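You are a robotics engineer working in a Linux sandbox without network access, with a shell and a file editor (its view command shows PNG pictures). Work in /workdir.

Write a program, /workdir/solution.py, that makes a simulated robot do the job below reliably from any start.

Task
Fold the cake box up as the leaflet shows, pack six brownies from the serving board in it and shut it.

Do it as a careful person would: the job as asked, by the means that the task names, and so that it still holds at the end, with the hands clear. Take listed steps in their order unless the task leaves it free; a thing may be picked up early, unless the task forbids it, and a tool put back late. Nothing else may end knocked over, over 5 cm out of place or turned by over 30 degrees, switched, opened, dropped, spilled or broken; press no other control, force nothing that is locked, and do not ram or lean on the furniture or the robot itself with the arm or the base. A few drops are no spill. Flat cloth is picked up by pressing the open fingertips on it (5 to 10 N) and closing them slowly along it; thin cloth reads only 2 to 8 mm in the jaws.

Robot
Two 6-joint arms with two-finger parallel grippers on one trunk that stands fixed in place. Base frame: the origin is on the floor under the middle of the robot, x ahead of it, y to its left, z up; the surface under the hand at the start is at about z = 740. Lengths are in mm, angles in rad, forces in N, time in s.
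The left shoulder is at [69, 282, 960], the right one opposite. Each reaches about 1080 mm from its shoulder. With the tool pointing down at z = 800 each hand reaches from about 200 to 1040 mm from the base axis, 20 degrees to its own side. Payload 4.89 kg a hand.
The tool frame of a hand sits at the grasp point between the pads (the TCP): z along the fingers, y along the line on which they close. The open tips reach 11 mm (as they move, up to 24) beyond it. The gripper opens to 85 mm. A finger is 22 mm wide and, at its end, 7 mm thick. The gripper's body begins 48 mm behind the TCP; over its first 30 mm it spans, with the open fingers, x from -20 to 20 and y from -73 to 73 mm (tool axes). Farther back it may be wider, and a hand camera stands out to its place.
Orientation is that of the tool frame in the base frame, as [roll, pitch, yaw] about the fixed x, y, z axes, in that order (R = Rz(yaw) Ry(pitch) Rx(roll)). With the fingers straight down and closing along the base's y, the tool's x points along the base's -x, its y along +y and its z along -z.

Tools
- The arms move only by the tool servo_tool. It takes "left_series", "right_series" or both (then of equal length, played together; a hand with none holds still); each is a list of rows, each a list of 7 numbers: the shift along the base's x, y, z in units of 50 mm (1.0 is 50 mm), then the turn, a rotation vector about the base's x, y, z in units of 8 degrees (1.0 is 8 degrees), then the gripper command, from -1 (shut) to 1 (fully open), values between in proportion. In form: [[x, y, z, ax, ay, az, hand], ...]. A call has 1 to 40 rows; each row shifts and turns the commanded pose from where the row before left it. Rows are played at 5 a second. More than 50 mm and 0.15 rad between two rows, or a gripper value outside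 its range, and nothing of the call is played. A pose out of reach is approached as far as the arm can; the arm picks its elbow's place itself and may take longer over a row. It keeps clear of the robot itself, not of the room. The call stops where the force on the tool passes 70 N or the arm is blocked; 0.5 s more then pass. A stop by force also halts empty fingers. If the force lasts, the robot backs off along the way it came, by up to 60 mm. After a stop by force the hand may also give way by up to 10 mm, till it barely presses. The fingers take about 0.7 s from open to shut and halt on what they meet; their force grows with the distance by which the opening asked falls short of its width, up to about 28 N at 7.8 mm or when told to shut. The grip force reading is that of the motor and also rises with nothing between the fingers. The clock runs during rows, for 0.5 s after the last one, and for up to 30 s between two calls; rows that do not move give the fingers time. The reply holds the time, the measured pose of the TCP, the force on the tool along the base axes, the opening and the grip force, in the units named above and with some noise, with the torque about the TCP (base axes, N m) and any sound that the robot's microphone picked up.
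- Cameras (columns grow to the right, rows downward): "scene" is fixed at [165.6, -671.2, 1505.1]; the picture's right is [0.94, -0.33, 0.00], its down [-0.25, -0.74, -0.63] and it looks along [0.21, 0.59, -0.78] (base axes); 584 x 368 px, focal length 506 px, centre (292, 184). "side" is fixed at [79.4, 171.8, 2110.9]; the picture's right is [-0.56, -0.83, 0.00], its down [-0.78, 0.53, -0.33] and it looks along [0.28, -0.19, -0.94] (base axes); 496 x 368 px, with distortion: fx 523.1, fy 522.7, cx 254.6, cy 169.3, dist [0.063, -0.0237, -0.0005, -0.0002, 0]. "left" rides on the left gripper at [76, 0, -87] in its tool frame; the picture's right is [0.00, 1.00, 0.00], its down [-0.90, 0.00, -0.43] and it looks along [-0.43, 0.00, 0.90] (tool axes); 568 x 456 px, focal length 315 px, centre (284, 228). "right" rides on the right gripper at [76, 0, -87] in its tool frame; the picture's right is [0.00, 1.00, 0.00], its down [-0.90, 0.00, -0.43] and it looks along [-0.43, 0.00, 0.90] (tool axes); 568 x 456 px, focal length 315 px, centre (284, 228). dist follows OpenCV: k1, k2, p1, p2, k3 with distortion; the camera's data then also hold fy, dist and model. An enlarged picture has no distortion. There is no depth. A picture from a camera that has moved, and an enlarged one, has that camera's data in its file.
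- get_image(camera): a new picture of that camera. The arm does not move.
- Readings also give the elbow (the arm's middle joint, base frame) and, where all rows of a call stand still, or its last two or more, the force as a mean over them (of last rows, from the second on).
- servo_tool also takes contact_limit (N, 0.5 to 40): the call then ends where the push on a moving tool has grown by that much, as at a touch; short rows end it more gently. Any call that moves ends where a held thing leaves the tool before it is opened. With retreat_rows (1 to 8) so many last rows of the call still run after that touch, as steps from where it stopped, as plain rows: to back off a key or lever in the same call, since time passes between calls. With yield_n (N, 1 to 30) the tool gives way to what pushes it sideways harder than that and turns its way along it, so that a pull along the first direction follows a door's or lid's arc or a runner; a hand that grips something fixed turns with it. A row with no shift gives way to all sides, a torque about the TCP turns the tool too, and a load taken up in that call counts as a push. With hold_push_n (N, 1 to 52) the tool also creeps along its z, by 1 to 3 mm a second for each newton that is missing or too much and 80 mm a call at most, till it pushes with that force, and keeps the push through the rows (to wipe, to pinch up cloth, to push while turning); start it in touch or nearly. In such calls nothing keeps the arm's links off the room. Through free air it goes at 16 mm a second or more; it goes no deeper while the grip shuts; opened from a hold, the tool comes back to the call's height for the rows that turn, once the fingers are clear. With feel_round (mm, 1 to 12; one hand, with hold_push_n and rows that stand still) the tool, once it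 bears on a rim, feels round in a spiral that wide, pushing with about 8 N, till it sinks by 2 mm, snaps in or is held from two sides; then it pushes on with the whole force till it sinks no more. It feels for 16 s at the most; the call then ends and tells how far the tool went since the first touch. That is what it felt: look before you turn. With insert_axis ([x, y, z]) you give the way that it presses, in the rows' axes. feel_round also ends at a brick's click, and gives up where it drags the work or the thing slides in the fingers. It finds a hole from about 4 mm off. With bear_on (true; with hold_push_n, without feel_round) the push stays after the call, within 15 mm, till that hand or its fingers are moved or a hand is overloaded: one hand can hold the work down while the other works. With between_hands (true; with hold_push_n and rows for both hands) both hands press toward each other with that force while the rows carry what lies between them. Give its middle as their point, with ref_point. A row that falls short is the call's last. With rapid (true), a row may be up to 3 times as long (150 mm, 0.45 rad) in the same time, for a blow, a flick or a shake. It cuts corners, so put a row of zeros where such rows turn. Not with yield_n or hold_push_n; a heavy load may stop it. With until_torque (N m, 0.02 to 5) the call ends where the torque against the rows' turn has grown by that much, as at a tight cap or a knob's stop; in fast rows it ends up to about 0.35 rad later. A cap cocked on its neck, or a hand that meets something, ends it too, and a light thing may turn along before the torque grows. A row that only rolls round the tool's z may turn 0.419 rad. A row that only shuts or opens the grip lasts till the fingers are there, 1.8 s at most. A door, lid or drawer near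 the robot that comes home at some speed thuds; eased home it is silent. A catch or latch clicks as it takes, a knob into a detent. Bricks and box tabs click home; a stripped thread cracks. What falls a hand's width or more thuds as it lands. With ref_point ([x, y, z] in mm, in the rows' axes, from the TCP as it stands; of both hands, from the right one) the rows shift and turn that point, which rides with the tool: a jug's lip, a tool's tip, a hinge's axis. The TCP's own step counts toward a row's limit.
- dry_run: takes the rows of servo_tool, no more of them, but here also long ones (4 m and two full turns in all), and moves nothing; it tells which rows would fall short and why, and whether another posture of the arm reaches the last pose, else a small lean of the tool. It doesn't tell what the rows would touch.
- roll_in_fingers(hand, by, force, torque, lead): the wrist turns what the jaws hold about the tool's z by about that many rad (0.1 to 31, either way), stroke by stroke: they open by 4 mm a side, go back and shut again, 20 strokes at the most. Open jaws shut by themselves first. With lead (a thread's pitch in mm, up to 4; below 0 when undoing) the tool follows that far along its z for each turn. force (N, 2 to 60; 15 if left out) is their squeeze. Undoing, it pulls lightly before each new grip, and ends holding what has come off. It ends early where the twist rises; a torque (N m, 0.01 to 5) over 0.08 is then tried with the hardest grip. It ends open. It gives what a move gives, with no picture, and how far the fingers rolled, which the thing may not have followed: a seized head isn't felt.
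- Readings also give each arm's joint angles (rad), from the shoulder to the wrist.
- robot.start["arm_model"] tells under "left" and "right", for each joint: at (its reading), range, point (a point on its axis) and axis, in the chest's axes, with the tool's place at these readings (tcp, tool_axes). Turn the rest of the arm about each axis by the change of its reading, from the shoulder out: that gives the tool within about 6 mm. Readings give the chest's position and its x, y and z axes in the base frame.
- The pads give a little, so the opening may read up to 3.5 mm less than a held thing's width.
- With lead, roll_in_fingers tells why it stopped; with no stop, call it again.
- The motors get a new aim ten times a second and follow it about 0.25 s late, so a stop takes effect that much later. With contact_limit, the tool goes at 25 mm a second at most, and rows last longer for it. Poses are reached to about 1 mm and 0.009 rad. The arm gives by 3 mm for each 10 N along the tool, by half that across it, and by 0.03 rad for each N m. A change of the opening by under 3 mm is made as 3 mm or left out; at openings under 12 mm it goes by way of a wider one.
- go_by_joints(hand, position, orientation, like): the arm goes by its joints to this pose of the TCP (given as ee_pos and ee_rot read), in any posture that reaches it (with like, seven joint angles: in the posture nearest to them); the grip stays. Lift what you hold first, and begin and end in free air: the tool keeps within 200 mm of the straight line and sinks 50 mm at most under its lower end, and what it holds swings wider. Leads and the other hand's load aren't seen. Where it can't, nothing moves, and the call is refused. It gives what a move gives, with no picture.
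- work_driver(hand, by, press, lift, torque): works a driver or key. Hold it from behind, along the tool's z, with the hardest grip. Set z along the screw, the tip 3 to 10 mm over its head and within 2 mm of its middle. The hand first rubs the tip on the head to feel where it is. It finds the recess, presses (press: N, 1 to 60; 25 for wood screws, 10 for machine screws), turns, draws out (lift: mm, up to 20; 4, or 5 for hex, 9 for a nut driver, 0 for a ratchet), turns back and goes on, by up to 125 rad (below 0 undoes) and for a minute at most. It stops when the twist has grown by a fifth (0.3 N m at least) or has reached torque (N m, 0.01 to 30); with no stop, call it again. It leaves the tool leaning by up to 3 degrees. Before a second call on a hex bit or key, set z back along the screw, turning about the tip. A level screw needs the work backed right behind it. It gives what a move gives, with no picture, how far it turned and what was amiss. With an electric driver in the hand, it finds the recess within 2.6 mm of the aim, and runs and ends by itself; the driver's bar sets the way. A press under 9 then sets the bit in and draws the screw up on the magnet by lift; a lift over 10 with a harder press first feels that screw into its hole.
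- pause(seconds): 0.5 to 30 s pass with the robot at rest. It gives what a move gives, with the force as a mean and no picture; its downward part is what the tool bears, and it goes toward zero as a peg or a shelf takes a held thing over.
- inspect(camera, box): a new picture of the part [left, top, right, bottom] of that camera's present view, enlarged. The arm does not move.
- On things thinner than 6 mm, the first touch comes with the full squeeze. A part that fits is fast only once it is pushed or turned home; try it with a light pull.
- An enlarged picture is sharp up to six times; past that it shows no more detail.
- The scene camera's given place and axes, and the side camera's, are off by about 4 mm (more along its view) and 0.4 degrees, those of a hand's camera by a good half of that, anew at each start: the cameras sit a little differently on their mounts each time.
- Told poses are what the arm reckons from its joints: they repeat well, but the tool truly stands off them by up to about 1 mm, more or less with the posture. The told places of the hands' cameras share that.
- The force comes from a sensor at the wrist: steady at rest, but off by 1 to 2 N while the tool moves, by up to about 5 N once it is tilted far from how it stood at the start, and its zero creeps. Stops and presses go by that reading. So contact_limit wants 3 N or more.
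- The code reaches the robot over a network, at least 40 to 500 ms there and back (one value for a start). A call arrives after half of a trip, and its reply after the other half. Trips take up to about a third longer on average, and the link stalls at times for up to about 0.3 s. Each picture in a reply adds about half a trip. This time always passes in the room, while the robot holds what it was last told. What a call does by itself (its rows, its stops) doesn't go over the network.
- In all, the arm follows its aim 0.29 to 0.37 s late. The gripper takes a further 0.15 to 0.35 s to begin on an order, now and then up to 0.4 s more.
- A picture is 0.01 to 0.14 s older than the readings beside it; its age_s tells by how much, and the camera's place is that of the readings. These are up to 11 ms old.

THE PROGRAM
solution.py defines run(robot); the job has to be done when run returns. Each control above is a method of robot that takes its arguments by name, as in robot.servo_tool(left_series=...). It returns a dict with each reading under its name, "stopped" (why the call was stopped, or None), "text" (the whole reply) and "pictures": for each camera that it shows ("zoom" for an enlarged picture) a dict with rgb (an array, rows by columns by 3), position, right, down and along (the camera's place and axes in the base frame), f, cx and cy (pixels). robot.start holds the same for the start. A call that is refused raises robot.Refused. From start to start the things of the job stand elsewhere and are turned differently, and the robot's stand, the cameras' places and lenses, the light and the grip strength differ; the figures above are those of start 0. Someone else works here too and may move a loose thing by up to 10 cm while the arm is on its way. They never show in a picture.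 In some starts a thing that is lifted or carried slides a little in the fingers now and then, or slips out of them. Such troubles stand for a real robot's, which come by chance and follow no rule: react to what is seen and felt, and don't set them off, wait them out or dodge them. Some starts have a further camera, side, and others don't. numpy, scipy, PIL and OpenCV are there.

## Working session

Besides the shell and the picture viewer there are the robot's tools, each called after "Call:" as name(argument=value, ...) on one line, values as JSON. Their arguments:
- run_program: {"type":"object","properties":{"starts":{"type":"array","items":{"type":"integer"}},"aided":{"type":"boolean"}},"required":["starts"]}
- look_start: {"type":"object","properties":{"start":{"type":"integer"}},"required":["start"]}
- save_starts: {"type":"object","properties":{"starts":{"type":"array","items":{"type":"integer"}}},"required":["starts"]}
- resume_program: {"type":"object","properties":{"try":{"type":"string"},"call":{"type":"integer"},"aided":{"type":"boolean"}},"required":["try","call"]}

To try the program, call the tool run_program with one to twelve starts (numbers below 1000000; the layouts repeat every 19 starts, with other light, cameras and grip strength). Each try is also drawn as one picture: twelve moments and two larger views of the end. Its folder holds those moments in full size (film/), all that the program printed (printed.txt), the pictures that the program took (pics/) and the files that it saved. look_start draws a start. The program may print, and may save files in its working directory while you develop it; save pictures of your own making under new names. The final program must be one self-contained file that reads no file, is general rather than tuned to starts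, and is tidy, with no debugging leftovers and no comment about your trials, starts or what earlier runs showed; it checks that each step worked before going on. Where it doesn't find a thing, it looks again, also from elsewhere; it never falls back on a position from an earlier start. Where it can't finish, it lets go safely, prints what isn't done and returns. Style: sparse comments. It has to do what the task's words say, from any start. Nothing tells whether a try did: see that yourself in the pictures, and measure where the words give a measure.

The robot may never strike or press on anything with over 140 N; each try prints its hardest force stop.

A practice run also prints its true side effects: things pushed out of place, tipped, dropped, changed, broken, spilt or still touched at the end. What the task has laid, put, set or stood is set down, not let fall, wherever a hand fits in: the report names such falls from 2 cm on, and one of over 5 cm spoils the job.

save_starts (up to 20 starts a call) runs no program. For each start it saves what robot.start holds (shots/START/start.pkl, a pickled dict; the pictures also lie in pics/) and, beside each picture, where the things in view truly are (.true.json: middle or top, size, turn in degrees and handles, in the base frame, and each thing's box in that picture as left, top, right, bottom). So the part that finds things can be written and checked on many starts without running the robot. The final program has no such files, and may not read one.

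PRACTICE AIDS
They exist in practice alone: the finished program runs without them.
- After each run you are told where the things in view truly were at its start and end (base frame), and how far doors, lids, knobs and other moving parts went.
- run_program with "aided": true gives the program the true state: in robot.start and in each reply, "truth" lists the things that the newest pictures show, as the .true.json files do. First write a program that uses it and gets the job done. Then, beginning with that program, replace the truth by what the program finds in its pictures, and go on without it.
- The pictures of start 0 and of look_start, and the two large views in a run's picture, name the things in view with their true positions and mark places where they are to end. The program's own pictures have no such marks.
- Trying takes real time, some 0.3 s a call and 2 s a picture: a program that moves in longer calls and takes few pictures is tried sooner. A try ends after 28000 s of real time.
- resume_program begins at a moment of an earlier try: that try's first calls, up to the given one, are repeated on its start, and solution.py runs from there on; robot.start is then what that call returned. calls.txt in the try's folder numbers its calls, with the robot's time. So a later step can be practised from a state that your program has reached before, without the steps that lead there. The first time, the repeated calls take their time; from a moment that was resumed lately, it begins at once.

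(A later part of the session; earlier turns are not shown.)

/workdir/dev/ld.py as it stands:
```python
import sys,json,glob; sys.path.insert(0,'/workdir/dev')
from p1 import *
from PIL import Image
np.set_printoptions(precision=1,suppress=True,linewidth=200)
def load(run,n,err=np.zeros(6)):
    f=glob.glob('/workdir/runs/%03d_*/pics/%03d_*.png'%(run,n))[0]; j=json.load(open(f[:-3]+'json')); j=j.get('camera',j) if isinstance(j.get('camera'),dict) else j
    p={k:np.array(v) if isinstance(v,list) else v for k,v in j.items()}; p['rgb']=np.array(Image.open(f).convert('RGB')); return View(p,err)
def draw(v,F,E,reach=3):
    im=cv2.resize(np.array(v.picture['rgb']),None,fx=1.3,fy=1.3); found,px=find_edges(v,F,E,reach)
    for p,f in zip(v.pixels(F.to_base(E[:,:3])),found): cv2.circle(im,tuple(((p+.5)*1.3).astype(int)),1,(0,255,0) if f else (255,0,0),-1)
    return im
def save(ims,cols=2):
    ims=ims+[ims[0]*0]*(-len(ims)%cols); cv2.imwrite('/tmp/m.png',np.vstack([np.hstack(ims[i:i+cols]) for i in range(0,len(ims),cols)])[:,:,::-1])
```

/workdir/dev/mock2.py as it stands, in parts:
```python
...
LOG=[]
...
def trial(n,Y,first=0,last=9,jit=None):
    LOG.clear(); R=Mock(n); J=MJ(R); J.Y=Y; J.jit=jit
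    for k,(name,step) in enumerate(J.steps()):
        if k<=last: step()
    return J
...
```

Call:
resume_program(try="045_start2", call=174, aided=true)

```text
start 2: the program ran to its end; ended at 718 s after 110 calls; force stops 0; side effects: none; picture: runs/046_start2/film.png
truly, at the start (base frame, mm): cake box middle [568.0, 36.0, 741.0], turned 102.0 degrees; brownie middle [892.0, 58.0, 759.0], turned -134.0 degrees; cake box inside top [566.0, 36.0, 743.0], turned 102.0 degrees; brownie middle [791.0, -45.0, 759.0], turned -136.0 degrees; brownie middle [842.0, 7.0, 759.0], turned -141.0 degrees; brownie middle [734.0, -89.0, 759.0], turned -132.0 degrees; brownie middle [632.0, -191.0, 759.0], turned -135.0 degrees; brownie middle [683.0, -140.0, 759.0], turned -139.0 degrees; cake box right front ear middle [652.0, 157.0, 741.0], turned to 0.0 degrees (shut 90.0, open 0.0); cake box right side middle [547.0, 136.0, 741.0], turned to 0.0 degrees (shut 90.0, open 0.0); cake box front wall middle [672.0, 58.0, 741.0], turned to -0.0 degrees (shut 90.0, open 0.0); cake box wall top middle [694.0, 63.0, 741.0], turned to -0.0 degrees (shut 90.0, open 0.0); cake box inner wall middle [716.0, 67.0, 741.0], turned to -0.0 degrees (shut 90.0, open 0.0); cake box left side middle [588.0, -63.0, 741.0], turned to 0.0 degrees (shut 90.0, open 0.0); cake box left back ear middle [485.0, -84.0, 741.0], turned to 0.0 degrees (shut 90.0, open 0.0); cake box right back ear middle [444.0, 114.0, 741.0], turned to 0.0 degrees (shut 90.0, open 0.0)
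truly, at the end (base frame, mm): cake box middle [671.0, 113.0, 741.0], turned 135.0 degrees; brownie middle [662.0, 168.0, 754.0], turned -135.0 degrees; cake box inside top [670.0, 112.0, 743.0], turned 135.0 degrees; brownie middle [693.0, 135.0, 754.0], turned -135.0 degrees; brownie middle [724.0, 104.0, 754.0], turned -135.0 degrees; brownie middle [618.0, 125.0, 754.0], turned -135.0 degrees; brownie middle [650.0, 92.0, 754.0], turned -135.0 degrees; brownie middle [681.0, 60.0, 754.0], turned -135.0 degrees
truly, parts that move: cake box right front ear turns from 90 (shut) to 0 (open) degrees: 0 at the start, 0 to 89.8 on the way, 89.5 at the end; cake box right side turns from 90 (shut) to 0 (open) degrees: 0 at the start, 0 to 89.1 on the way, 89.1 at the end; cake box front wall turns from 90 (shut) to 0 (open) degrees: -0 at the start, -0 to 89.5 on the way, 89.2 at the end; cake box wall top turns from 90 (shut) to 0 (open) degrees: -0 at the start, -0 to 91.3 on the way, 91.3 at the end; cake box inner wall turns from 90 (shut) to 0 (open) degrees: -0 at the start, -0 to 99.3 on the way, 87.7 at the end; cake box left side turns from 90 (shut) to 0 (open) degrees: 0 at the start, 0 to 88.8 on the way, 88.8 at the end; cake box left back ear turns from 90 (shut) to 0 (open) degrees: 0 at the start, 0 to 90 on the way, 89.2 at the end; cake box right back ear turns from 90 (shut) to 0 (open) degrees: 0 at the start, 0 to 90 on the way, 89.2 at the end
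w=99 Lbe=81 Lfe=90 Ls=88 Rfe=90 Rs=88 wtop=80
  loc 219 l [-1.4  0.4] 0.6 f33 fw=89 inw=99 Lbe=81 Lfe=90 Ls=88 Rfe=90 Rs=88 wtop=80
  loc 232 l [-1.3  0.4] 0.7 f32 fw=89 inw=99 Lbe=81 Lfe=90 Ls=88 Rfe=90 Rs=88 wtop=80
  loc 245 l [-1.2  0.4] 0.7 f32 fw=89 inw=99 Lbe=81 Lfe=90 Ls=88 Rfe=90 Rs=88 wtop=80
  loc 258 l [-0.9 -0.1] 0.7 f33 fw=89 inw=99 Lbe=81 Lfe=90 Ls=88 Rfe=90 Rs=88 wtop=80
DONE 6 packing call 258 fw=89 inw=99 Lbe=81 Lfe=90 Ls=88 Rfe=90 Rs=88 wtop=80
    264 r [  1.7 329.3  40. ] w0 g27 [-1. -1.  1.] fw=89 inw=90 Lfe=90 Ls=89 lidflap=46 Rfe=90 Rs=89 wtop=89
    266 r [  1.5  94.1 186.1] w0 g28 [-1.  0.  1.] fw=89 inw=88 Lfe=90 lid=7 lidflap=46 Rfe=90 Rlidwg=90 wtop=91
    267 r [  1.3  23.3 153.1] w0 g28 [-1.  0.  1.] fw=89 inw=88 Lfe=90 lid=30 lidflap=46 Rfe=90 Rlidwg=90 wtop=91
    268 r [ 1.  68.5 49. ] w82 g1 [-1. -1.  3.] bw=91 fw=89 inw=88 Lfe=90 lid=58 lidflap=46 Rbe=90 wtop=91
    269 l [  -2.4 -136.9  119.4] w0 g25 [-2.  2.  1.] bw=91 Lbe=90 Llidwg=90 lid=58 lidflap=46 Rbe=90 Rlidwg=90 Rs=89
    270 l [  -2.4 -136.9  119.5] w0 g24 [-2.  2.  1.] bw=91 Lbe=90 Llidwg=90 lid=58 lidflap=46 Rbe=90 Rlidwg=90 Rs=89
    271 r [ 0.8 57.7 44.4] w68 g0 [-1.  1.  1.] bw=91 Lbe=90 Llidwg=90 lid=66 lidflap=46 Rbe=90 Rlidwg=90 Rs=89
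    272 l [  0.5 -55.6 105. ] w47 g0 [ 1. -1. -0.] bw=91 Lbe=90 Llidwg=90 lid=66 lidflap=46 Rbe=90 Rlidwg=90 wtop=91
    273 l [ -0.4 -60.3  88. ] w47 g1 [ 1. -1.  0.] bw=89 fw=89 inw=88 Lbe=89 lid=71 lidflap=47 Rbe=89 wtop=91
    274 l [ -0.1 -58.2  81.8] w38 g2 [-0. -2.  2.] bw=85 fw=89 inw=88 Lbe=89 lid=78 lidflap=63 Rbe=89 wtop=91
    275 l [ -0.3 -54.3  79. ] w30 g4 [-1. -6.  2.] bw=85 fw=89 inw=88 Lbe=89 lid=78 lidflap=98 Rbe=89 wtop=91
    276 l [  0.5 -57.3  65.7] w30 g2 [-2. -4.  2.] bw=85 fw=89 inw=88 Lbe=89 lid=83 lidflap=99 Rbe=89 wtop=91
    277 l [ -0.1 -58.7  55.7] w30 g2 [-1. -4.  2.] bw=86 fw=89 inw=88 Lbe=89 lid=86 lidflap=100 Rbe=89 wtop=91
    278 l [  0.1 -73.6  59.9] w60 g0 [-1. -0. -0.] bw=86 fw=89 inw=88 Lbe=89 lid=87 lidflap=88 Rbe=89 wtop=91
    279 l [  0.5 -75.1  37.1] w60 g0 [-0.  0.  3.] bw=87 fw=89 inw=88 lid=94 lidflap=85 Rbe=89 Rfe=90 wtop=91
    280 l [  0.5 -75.3  78.6] w60 g0 [-1. -0. -0.] bw=87 fw=89 inw=88 Lbe=89 lid=94 lidflap=85 Rbe=89 wtop=91
    281 r [ 1.  64.3 43.9] w80 g0 [-1. -1. -0.] bw=87 fw=89 inw=88 Lbe=89 lid=94 lidflap=85 Rbe=89 wtop=91
    282 r [  0.8  64.1 123.4] w80 g0 [-1. -1. -1.] bw=87 fw=89 inw=88 Lfe=90 lid=94 lidflap=85 Rfe=90 wtop=91
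DONE 7 shutting call 284
```

```bash
cd /workdir/dev; cat > m4.py <<'EOF'
from mock2 import *
trial(int(sys.argv[1]),0)
k=0
for m,g,h,w in LOG:
    if m<float(sys.argv[2]) and k<8: print('%.2f %.0f'%(m,g),h,w); k+=1
EOF
python m4.py 16 0.2; sed -n 458,462p p2.py
```

```text
0.17 14 r fold_back_wall:325
-1.00 204 l shut:460
-1.53 128 l shut:461
-1.73 95 l shut:462
-1.76 86 l shut:463
-1.77 158 l shut:469
-1.80 43 l shut:477
-1.78 32 l shut:478
        if not self.hold(front, self.holding(0, -77, -BACK, 42, 46), 25):
            raise Stuck("the box could not be held by its front wall")
        rear.move(finger((350, 140)), finger((330, 40)))
        rear.move(*(finger(back_hinge + polar(185, a) + (8 * a / 90, 0)) for a in range(10, 91, 4)), step=12)
        rear.move(*(finger(on_lid(a, 190 - a / 2, 8)) for a in range(94, 123, 4)), step=8)
```

```bash
cd /workdir/dev; ls ../runs/044_start2/pics | grep png | tr '\n' ' '; cat > t3.py <<'EOF'
from ld import *
fs=sorted(glob.glob('/workdir/runs/044_*/pics/*.png'))[-3:]+sorted(glob.glob('/workdir/runs/045_*/pics/*.png'))[:1]
save([cv2.resize(np.array(Image.open(f).convert('RGB'))[:330],None,fx=1.3,fy=1.3,interpolation=cv2.INTER_CUBIC) for f in fs])
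EOF
python t3.py
```

```text
000_left.png 000_right.png 000_scene.png 000_side.png 006_right.png 007_scene.png 009_right.png 011_right.png 014_right.png 018_left.png 020_left.png 023_left.png 025_left.png 035_left.png 050_left.png 055_left.png 066_left.png 076_left.png 088_left.png 098_right.png 116_left.png 130_left.png 
```

View /tmp/m.png

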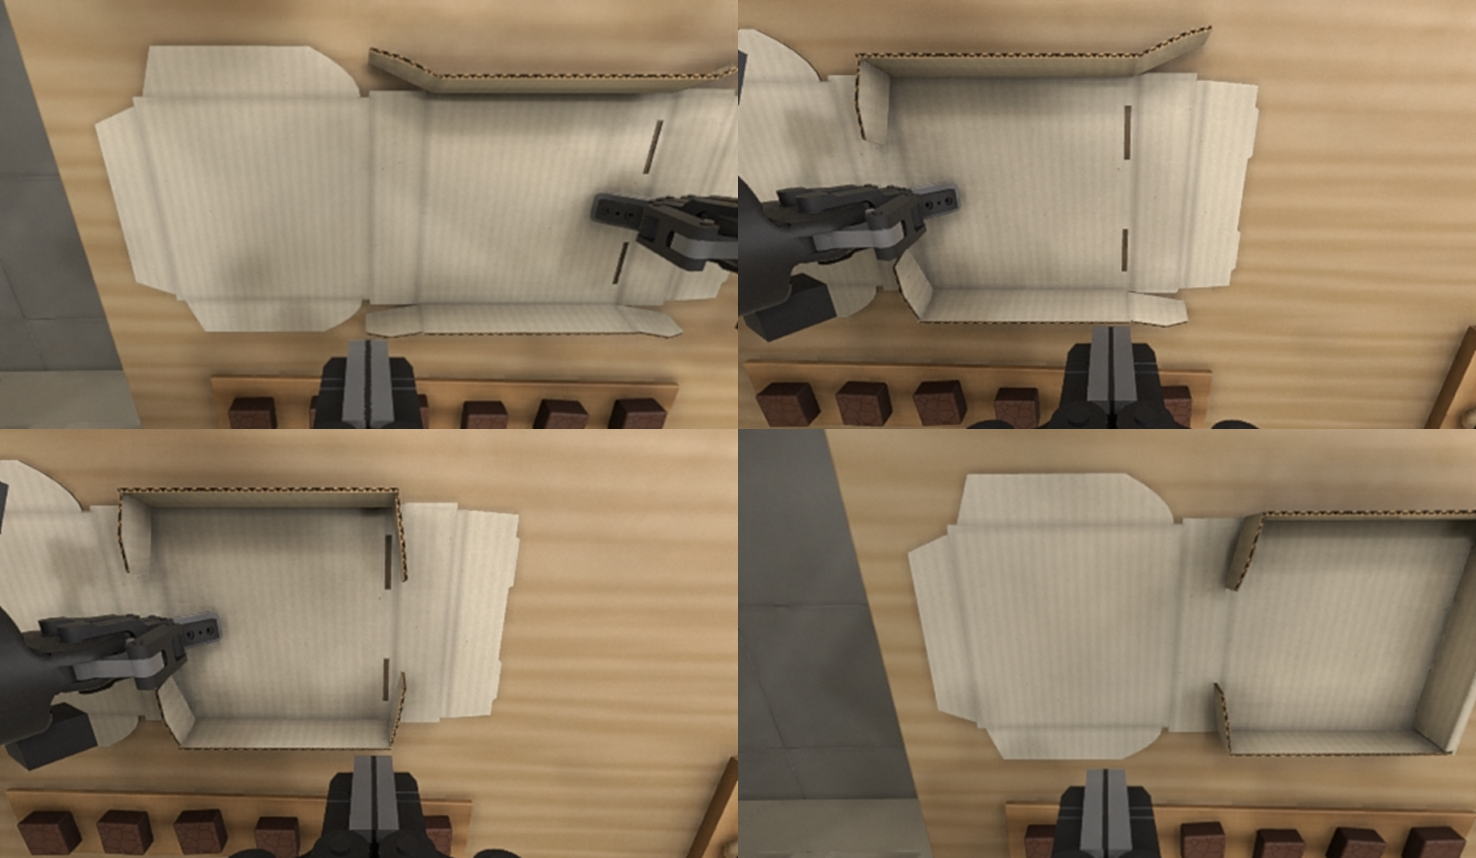

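```bash
cd /workdir/dev; ls; cat p1.py
```

```text
cols.py
dbg.py
e1.py
e10.py
e11.py
e12.py
e13.py
e14.py
e15.py
e16.py
e17.py
e18.py
e19.py
e2.py
e3.py
e4.py
e5.py
e6.py
e7.py
e8.py
e9.py
kin.py
km.py
km2.py
ld.py
lib0.py
lib1.py
lib2.py
m3.py
m4.py
mk.py
mk.sh
mock.py
mock2.py
mont.py
p1.py
p2.py
rect.py
t1.py
t2.py
t3.py
tb.py
tb2.py
top.py
tv.py
x_roll.py
x_shut.py
x_tr.py
"""Fold the cake box as its leaflet shows, pack six brownies in it and shut it.

One hand holds the card down while the other folds. Card springs back, so each crease is
bent well past the angle at which it is to rest. Lengths are in mm, angles in degrees.
"""
import re

import cv2
import numpy as np
from scipy.optimize import least_squares
from scipy.spatial.transform import Rotation

TABLE = 740.0
NEAR, BACK, UP = np.eye(3)

# The blank in its own frame: x across, y toward the lid, z up from the table.
CARD = 3.0
SIDE_HINGE, SIDE_WIDTH = 81.3, 39.7
EAR_HINGE = 83.0
FRONT_HINGE, BACK_HINGE, WALL = -86.5, 86.6, 39.0
WING_HINGE, WING_WIDTH = 77.0, 31.5
LID_LENGTH, FLAP_WIDTH = 163.2, 30.2
FLAP_HINGE = BACK_HINGE + WALL + LID_LENGTH

BROWNIE, BROWNIE_HEIGHT = 38.0, 22.0
BOARD_LENGTH, BOARD_WIDTH, BOARD_HEIGHT = 440.0, 75.0, 8.0

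# Half the breadth of a fingertip, measured across the line on which the fingers close.
FINGER = 11.0


class Stuck(Exception):
    """A step did not work out."""


def sin(angle):
    return np.sin(np.radians(angle))


def cos(angle):
    return np.cos(np.radians(angle))


def polar(radius, angle):
    return radius * np.array([cos(angle), sin(angle)])


def bearing(vector):
    return np.degrees(np.arctan2(vector[1], vector[0]))


def wrap(angle, period=360):
    return (angle + period / 2) % period - period / 2


def unit(vector):
    return np.asarray(vector, float) / np.linalg.norm(vector)


def rotation(vector):
    return Rotation.from_rotvec(vector).as_matrix()


def tip_reach(opening):
    return np.interp(opening, [0, 20, 45, 65, 85], [23.7, 23.5, 21.5, 17.5, 11.0])


def tip_of(pose):
    return pose[0] + pose[1][:, 2] * tip_reach(pose[2])


def raised(pose, height):
    return pose[0] + UP * height, *pose[1:]


class Frame:
    """A frame on the table whose y points along `heading`; `side` = -1 mirrors its x."""

    def __init__(self, x, y, heading, side=1):
        self.origin, self.heading, self.side = np.array([x, y, TABLE]), heading, side
        self.axes = np.array([[side * sin(heading), cos(heading), 0],
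                              [-side * cos(heading), sin(heading), 0], [0, 0, 1]])

    def shifted(self, dx, dy, turn=0):
        return Frame(*self.to_base([dx, dy, 0])[:2], self.heading + turn, self.side)

    def to_base(self, points):
        return np.asarray(points, float) @ self.axes.T + self.origin

    def from_base(self, points):
        return (np.asarray(points, float) - self.origin) @ self.axes

    def pose(self, at, opening=0, lean=0, toward=BACK, camera=NEAR):
        """The hand with the middle of its fingertips at `at`, leaning to the side `toward`."""
        z = self.axes @ (-unit(toward) * sin(lean) - UP * cos(lean))
        y = unit(np.cross(z, self.axes @ camera))
        return self.to_base(at) - z * tip_reach(opening), np.c_[np.cross(y, z), y, z], opening

    def jaws(self, one, other):
        """The hand with the inner corners of its fingertips at two points (y, z)."""
        front, back = sorted((np.array(one, float), np.array(other, float)), key=lambda p: p[0])
        return self.pose([0, *(front + back) / 2], np.linalg.norm(back - front), -bearing(back - front))


# ---------------------------------------------------------------- arms


class Arm:
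    """Kinematics and rough shape of one arm."""

    JOINTS = [0, 1, 3, 4, 5, 6]

    def __init__(self, model, chest):
        self.zero, self.limits, self.points, self.axes = (
            np.array(model[key], float)[self.JOINTS] for key in ("at", "range", "point", "axis"))
        self.points += chest
        self.limits[2, 0] += 0.25  # short of a straight elbow
        self.axes /= np.linalg.norm(self.axes, axis=1, keepdims=True)
        self.tcp = np.add(model["tcp"], chest)
        self.tool = Rotation.from_matrix(np.transpose(model["tool_axes"])).as_matrix()

    def forward(self, joints):
        turned, shift, points, axes = np.eye(3), np.zeros(3), [], []
        for point, axis, turn in zip(self.points, self.axes,
                                     rotation(self.axes * (joints - self.zero)[:, None])):
            points.append(turned @ point + shift)
            axes.append(turned @ axis)
            shift, turned = shift + turned @ (point - turn @ point), turned @ turn
        return turned @ self.tcp + shift, turned @ self.tool, np.array(points), np.array(axes)

    def inverse(self, joints, pose):
        """Joints for the pose, near the given ones, and their margin (rad; below 0: no reach)."""
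        for _ in range(30):
            tcp, tool, points, axes = self.forward(joints)
            error = np.r_[pose[0] - tcp, 300 * Rotation.from_matrix(pose[1] @ tool.T).as_rotvec()]
            if np.linalg.norm(error) < 0.5:
                break
            jacobian = np.r_[np.cross(axes, tcp - points).T, 300 * axes.T]
            step = jacobian.T @ np.linalg.solve(jacobian @ jacobian.T + 25 * np.eye(6), error)
            joints = joints + step * min(1, 0.3 / np.abs(step).max())
        else:
            return joints, -1.0
        wrist_radius = np.linalg.norm((points[4] - points[0])[:2])
        return joints, min(*(joints - self.limits[:, 0]), *(self.limits[:, 1] - joints),
                           abs(np.sin(joints[4])), (wrist_radius - 160) / 150)

    def capsules(self, joints, opening):
        tcp, tool, points, axes = self.forward(joints)
        tip, y, spread = tip_reach(opening), opening / 2, opening / 85
        hand = [((0, 0, -80), (0, 0, -270), 42), ((40, 0, -120), (80, 0, -100), 25),
                ((-43, 0, -92), (-43, 0, -110), 22)]
        for s in (-1, 1):
            hand += [((0, s * (y + 3), tip - 8), (0, s * (y + 5), tip - 42), 12),
                     ((0, s * (y + 5), tip - 45), (0, s * 20, -70), 19),
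                     ((0, s * (y + 18), tip - 52), (0, s * (53 + 12 * spread), -62 - 22 * spread), 17)]
        out = axes[1] * np.sign(axes[1] @ (points[1] - points[0]))
        elbow = points[2] + out * ((points[1] - points[2]) @ out)
        down = axes[4] * np.sign(axes[4] @ (tcp - points[4]))
        links = [(points[4] - 15 * down, points[4] + 100 * down), (points[4], points[3] - 15 * out),
                 (points[3], points[2]), (points[2], elbow + 15 * out), (elbow, points[1])]
        return (np.r_[np.array([part[:2] for part in hand]) @ tool.T + tcp, links],
                np.r_[[part[2] for part in hand], 45, 45, 45, 62, 60])


def clearance(one, other):
    """The smallest gap between two sets of capsules."""
    u, v = np.diff(one[0], axis=1), np.diff(other[0], axis=1).transpose(1, 0, 2)
    w = one[0][:, None, 0] - other[0][None, :, 0]
    uu, vv, uv, uw, vw = ((a * b).sum(-1) for a, b in ((u, u), (v, v), (u, v), (u, w), (v, w)))
    s = np.clip((uv * vw - uw * vv) / np.maximum(uu * vv - uv * uv, 1e-6), 0, 1)
    t = np.clip((uv * s + vw) / vv, 0, 1)
    s = np.clip((uv * t - uw) / uu, 0, 1)
    gap = np.linalg.norm(w + u * s[..., None] - v * t[..., None], axis=-1)
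    return (gap - one[1][:, None] - other[1]).min()


class Hand:
    """One hand, moved through poses (TCP, tool axes, opening)."""

    def __init__(self, robot, name, readings):
        self.robot, self.name, self.readings = robot, name, readings
        self.arm = Arm(readings["arm_model"][name], readings["chest position"])
        self.aim = (*self.measured(), self.read("gripper_width").clip(0, 85))
        self.other, self.clicks, self.camera_error = None, 0, np.zeros(6)

    def read(self, key):
        return np.array(self.readings[f"{self.name}_{key}"], float)

    def measured(self):
        return self.read("ee_pos"), Rotation.from_euler("xyz", self.read("ee_rot")).as_matrix()

    def joints(self):
        return self.read("joint angles")[Arm.JOINTS]

    def tip(self):
        return tip_of((*self.measured(), self.aim[2]))

    def force(self):
        self.readings.update(self.robot.pause(seconds=0.6))
        return self.read("mean force")

    def view(self):
        picture = self.robot.get_image(camera=self.name)["pictures"][self.name]
        return View(picture, self.camera_error)

    def offset(self, shift, opening=None):
        return self.aim[0] + shift, self.aim[1], self.aim[2] if opening is None else opening

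    def path(self, poses, step):
        path = [self.aim]
        for tcp, tool, opening in poses:
            tcp0, tool0, opening0 = path[-1]
            turn = Rotation.from_matrix(tool @ tool0.T).as_rotvec()
            count = int(np.ceil(max(np.linalg.norm(tcp - tcp0) / step, np.linalg.norm(turn) / 0.13, 0.5)))
            path += [(tcp0 + k * (tcp - tcp0), rotation(k * turn) @ tool0, opening0 + k * (opening - opening0))
                     for k in np.arange(1, count + 1) / count]
        return path[1:]

    def postures(self, path):
        joints = self.joints()
        for pose in path:
            joints, margin = self.arm.inverse(joints, pose)
            yield margin, self.arm.capsules(joints, pose[2])

    def ease(self, poses, other=None):
        """How well the arm goes through the poses, with the other hand where it is or at `other`.

        Below 0 it meets a joint's limit or the other arm; at 1 it has room to spare.
        """
        *_, (limit, obstacle) = self.other.postures(self.other.path([other or self.other.aim], 60))
        postures = list(self.postures(self.path(poses, 40)))
        if other:
            postures = postures[len(self.path(poses[:1], 40)) - 1:]
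        return min(1, limit / 0.4 if other else 1,
                   *(min(margin / 0.4, clearance(shape, obstacle) / 20) for margin, shape in postures))

    def move(self, *poses, step=40, rest=0, **options):
        """Go through the poses, `step` mm a row. Tells whether a touch ended the move."""
        if self.ease(poses) < 0:
            raise Stuck(f"the {self.name} arm has no room for a move")
        path = self.path(poses, step)
        path += path[-1:] * rest
        while path:
            rows = [[*(b[0] - a[0]) / 50, *Rotation.from_matrix(b[1] @ a[1].T).as_rotvec(degrees=True) / 8,
                     np.clip(b[2] / 42.5 - 1, -1, 1)] for a, b in zip([self.aim] + path, path[:40])]
            reply = self.robot.servo_tool(**{self.name + "_series": np.array(rows).tolist()}, **options)
            self.readings.update(reply)
            self.clicks += "".join(re.findall(r"heard:.*", reply["text"])).count("click")
            if not reply["stopped"]:
                self.aim, path = path[len(rows) - 1], path[len(rows):]
                continue
            row = re.search(r"row (\d+)", reply["stopped"])
            done = min(int(row[1]), len(rows)) if row else len(rows)
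            self.aim = (*self.measured(), path[done - 1][2])
            if "left the tool" in reply["stopped"]:
                path = self.path(path[done:], max(step, 5))
            elif "contact_limit" in options:
                return True
            else:
                raise Stuck(f"the {self.name} hand was stopped: {reply['stopped']}")
        return False

    def touch(self, pose):
        return self.move(pose, step=1.5, contact_limit=3)

    def press(self, force):
        self.move(self.aim, rest=5, hold_push_n=force, bear_on=True, insert_axis=[0, 0, -1])
        self.aim = (*self.measured(), self.aim[2])

    def let_go(self, shift=(0, 0, 0), step=8):
        """End a press. Its aim lay deeper than the hand, so the aim is taken anew in free air."""
        self.move(self.offset(UP * 30), self.offset(UP * 36 + shift), step=step, rest=3)
        self.aim = (*self.measured(), self.aim[2])

    def travel(self, pose, height=70):
        """Go to a pose with the fingertips at least `height` above the table on the way."""
        self.move(*(raised(end, max(0, TABLE + height - tip_of(end)[2])) for end in (self.aim, pose)), pose, rest=1)


# ---------------------------------------------------------------- vision


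class View:
    """A picture and its camera; `error` shifts and turns the camera in its own axes."""

    def __init__(self, picture, error=np.zeros(6)):
        self.picture = picture
        self.place(error)
        self.rgb = np.asarray(picture["rgb"], np.float32) + 2
        smooth = np.log(cv2.GaussianBlur(self.rgb, (0, 0), 1.0))
        self.hue, self.light = smooth[..., 2] - smooth[..., 0], smooth[..., 1]
        self.green = self.light - (smooth[..., 0] + smooth[..., 2]) / 2
        lit = self.light > np.percentile(self.light, 80) - 0.6
        self.wood_hue = np.percentile(self.hue[lit], 15) + 0.02
        wood = lit & (self.hue < self.wood_hue + 0.08)
        self.wood_light, self.wood_green = np.median(self.light[wood]), np.median(self.green[wood])

    def place(self, error):
        told = np.transpose([self.picture[key] for key in ("right", "down", "along")])
        self.origin = self.picture["position"] + told @ error[:3]
        self.axes = told @ rotation(error[3:])

    def pixels(self, points):
        local = (points - self.origin) @ self.axes
        return (self.picture["f"] * local[..., :2] / np.maximum(local[..., 2:], 1)
                + [self.picture["cx"] - 0.5, self.picture["cy"] - 0.5])

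    def points(self, pixels, z):
        """Where the pixels' rays meet the level z."""
        flat = (pixels - np.array([self.picture["cx"] - 0.5, self.picture["cy"] - 0.5])) / self.picture["f"]
        rays = flat @ self.axes[:, :2].T + self.axes[:, 2]
        return self.origin + rays * ((z - self.origin[2]) / rays[..., 2])[..., None]

    def sample(self, image, points):
        pixels = self.pixels(points).astype(np.float32)
        return cv2.remap(image, pixels[..., 0], pixels[..., 1], cv2.INTER_LINEAR, borderValue=[np.nan] * 4)

    def card_map(self):
        """1 on card, which is paler in hue than the wood, 0 on wood, NaN where it is dark."""
        card = np.clip((self.hue - self.wood_hue) / 0.26, 0, 1)
        return np.where(self.light > self.wood_light - 0.7, card, np.nan).astype(np.float32)

    def brownie_map(self):
        """Where the picture is reddish brown, like a brownie's top."""
        return ((self.light < self.wood_light - 0.15) & (self.hue < self.wood_hue + 0.33)
                & (self.green < self.wood_green - 0.065))


def outline(*corners, z=CARD, sides=(1, -1)):
    """Points and outward normals along a line that has the card on its left, and its mirror image."""
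    rows = []
    for a, b in zip(np.array(corners, float), np.array(corners[1:], float)):
        along, length = unit(b - a), np.linalg.norm(b - a)
        for t in np.arange(2 + (length - 4) % 4 / 2, length - 1.9, 4):
            x, y = a + along * t
            rows += [(s * x, y, z, s * along[1], -along[0], 0) for s in sides]
    return np.array(rows)


def side_outline(s):
    return outline((84.7, -133.5), (109, -133.5), (119.5, -113.5), (119.5, -83), (121, -83), (121, 83),
                   (119.5, 83), (119.5, 108), (109, 128), (84.7, 128), sides=[s])


def wing_outline(s):
    return outline((85, 133.1), (93, 139.6), (101, 149.6), (108.5, 163.6), (108.5, 270), (77, 282), sides=[s])


FRONT = outline((0, -169.5), (28, -169.5), (31, -172.5), (59, -172.5), (62, -169.5), (76.5, -169.5),
                (79.5, -132.3))
FRONT_WALL = outline((83.5, -125.5), (83.5, -96))
SLOTS = np.r_[outline((27, -77.3), (63.5, -77.3)), outline((63.5, -81.7), (27, -81.7))]
BACK_WALL = outline((83, 96), (83, 125.6))
FLAP = outline((72, 288.8), (61, 319), (0, 319))
LID = np.r_[wing_outline(1), wing_outline(-1), FLAP]
BLANK = np.r_[FRONT, side_outline(1), side_outline(-1), LID]
RIM = outline((0, -88), (80.9, -88), (80.9, 80), z=41.5)


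def search(views, edges, frame, radius, turns):
    """The frame, within `radius` of the given one, in which level edges match the pictures best."""
    cell, middle = 4.0, edges[:, :3].mean(0)
    arm = int(np.linalg.norm(edges[:, :3] - middle, axis=1).max() / cell) + 5
    half = int(radius / cell) + arm
    centre = frame.to_base(middle)
    grid = centre + cell * np.dstack([*np.mgrid[-half:half + 1, -half:half + 1], np.zeros((2 * half + 1,) * 2)])
    maps = np.array([view.sample(view.card_map(), grid) for view in views]) - 0.5
    card = (np.nansum(maps, 0) / np.maximum(np.isfinite(maps).sum(0), 1)).astype(np.float32)
    best = (-1, frame)
    for turn in turns:
        axes = frame.shifted(0, 0, turn).axes
        kernel = np.zeros((2 * arm + 1,) * 2, np.float32)
        for out in (-11, -5, 5, 11):
            cells = np.rint((edges[:, :3] + out * edges[:, 3:] - middle) @ axes.T / cell).astype(int) + arm
            np.add.at(kernel, (cells[:, 0], cells[:, 1]), -np.sign(out) / (2 * len(edges)))
        score = cv2.filter2D(card, -1, kernel)[arm:-arm, arm:-arm]
        if score.max() > best[0]:
            found = grid[arm:-arm, arm:-arm][np.unravel_index(score.argmax(), score.shape)] - axes @ middle
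            best = (score.max(), Frame(*found[:2], frame.heading + turn, frame.side))
    return best


def find_edges(view, frame, edges, reach):
    """Which edge points show a step from card to wood within `reach`, and at which pixels."""
    offsets = np.arange(-reach - 2, reach + 2.1, 0.5)
    points, normals = frame.to_base(edges[:, :3]), edges[:, 3:] @ frame.axes.T
    lines = points[:, None] + normals[:, None] * offsets[:, None]
    rgb = np.mean([view.sample(view.rgb, lines + t * np.cross(UP, normals)[:, None])
                   for t in (-1.5, -0.5, 0.5, 1.5)], 0)
    red = rgb[..., 0]
    pale = (rgb[..., 2] * np.exp(-view.wood_hue) - red) / 0.33
    inside = sum(pale[:, k:k - 8] for k in range(4)) / 4
    outside = sum(pale[:, k + 5:pale.shape[1] + k - 3] for k in range(4)) / 4
    level = red[:, 1:-7]
    plausible = ((inside > 0.55 * level) & (inside < 1.6 * level) & (outside < 0.5 * level)
                 & (red[:, 7:-1] > 0.25 * level) & (level > 0.55 * np.exp(view.wood_light)))
    step = np.nan_to_num(inside - outside)
    peak = np.where(plausible, step, 0).argmax(1).clip(1, step.shape[1] - 2)
    rows = np.arange(len(edges))
    before, top, after = (step[rows, peak + k] for k in (-1, 0, 1))
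    found = plausible[rows, peak] & (top > 0.45 * level[rows, peak]) & (top >= np.maximum(before, after))
    at = offsets[peak + 4] + 0.25 * (after - before) / np.maximum(2 * top - before - after, 1e-3)
    return found, view.pixels(points + normals * at[:, None])[found]


def fit(views, frame, edges, calibrate=False):
    """Refine a frame on the edges in the views of one camera, with that camera's error if asked.

    Returns the frame, the error and which edge points were seen in their place.
    """
    error = np.zeros(6 if calibrate else 0)
    spread = np.array([100, 100, 100, 3, 3, 8, 0.005, 0.005, 0.005])[:3 + len(error)]

    def misfit(values, matches, slack):
        moved, gaps = frame.shifted(*values[:3]), []
        for view, (found, pixels) in zip(views, matches):
            if calibrate:
                view.place(values[3:])
            seen = moved.from_base(view.points(pixels, TABLE + edges[found, 2]))
            gaps.extend(((seen - edges[found, :3]) * edges[found, 3:]).sum(1))
        return np.r_[slack * np.arctan(np.divide(gaps, slack)), 2 * values / spread]

    for reach in (14, 10, 6, 3):
        matches = [find_edges(view, frame, edges, reach) for view in views]
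        values = least_squares(misfit, np.r_[0, 0, 0, error], args=(matches, reach / 2), x_scale="jac").x
        misfit(values, matches, 1)
        frame, error = frame.shifted(*values[:3]), values[3:]
    return frame, error, np.any([find_edges(view, frame, edges, 2)[0] for view in views], 0)


def firmness(edges, seen):
    """How many of the seen edge points' worth fix a frame in its worst direction."""
    points, normals = edges[seen, :3] - edges[:, :3].mean(0), edges[seen, 3:]
    rows = np.c_[normals[:, :2], np.cross(points, normals)[:, 2] / 60]
    return np.linalg.eigvalsh(rows.T @ rows)[0]


def brownie_corners(x, y, z, heading):
    """The centres of a brownie's rounded corners."""
    half = BROWNIE / 2 - 3
    return Frame(x, y, heading).to_base([(a, b, z + c) for a in (-half, half) for b in (-half, half)
                                         for c in (3, BROWNIE_HEIGHT - 3)])


def find_brownies(view, floor):
    """Frames of the brownies in a view, fitted to their outlines; `floor` gives the level under a point."""
    tops = view.brownie_map()
    mask = (tops | (view.light < view.wood_light - 1.45)).astype(np.uint8)
    for operation in (cv2.MORPH_CLOSE, cv2.MORPH_OPEN):
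        mask = cv2.morphologyEx(mask, operation, np.ones((3, 3)))
    count, labels = cv2.connectedComponents(mask)
    directions, found = polar(1, np.arange(0, 360, 10)), []
    for label in np.flatnonzero(np.bincount(labels[tops], minlength=count)[1:] > 30) + 1:
        pixels = np.argwhere(labels == label)[:, ::-1].astype(float)
        middle = view.points(pixels.mean(0), TABLE + 15)
        scale = (middle - view.origin) @ view.axes[:, 2] / view.picture["f"]
        if not (scale > 0 and 0.5 < len(pixels) * (scale / BROWNIE) ** 2 < 3):
            continue
        z, extent = floor(middle), (pixels @ directions).max(0)

        def misfit(values):
            corners = view.pixels(brownie_corners(*values[:2], z, values[2]))
            return (extent - (corners @ directions).max(0)) * scale - values[3]

        best = min((least_squares(misfit, [*middle[:2], turn, 0], loss="soft_l1") for turn in (0, 30, 60)),
                   key=lambda result: result.cost)
        if best.fun.std() < 0.8 + scale / 2 and abs(best.x[3] - 2) < 1.5 + scale:
            found.append(Frame(*best.x[:3]))
    return found
```

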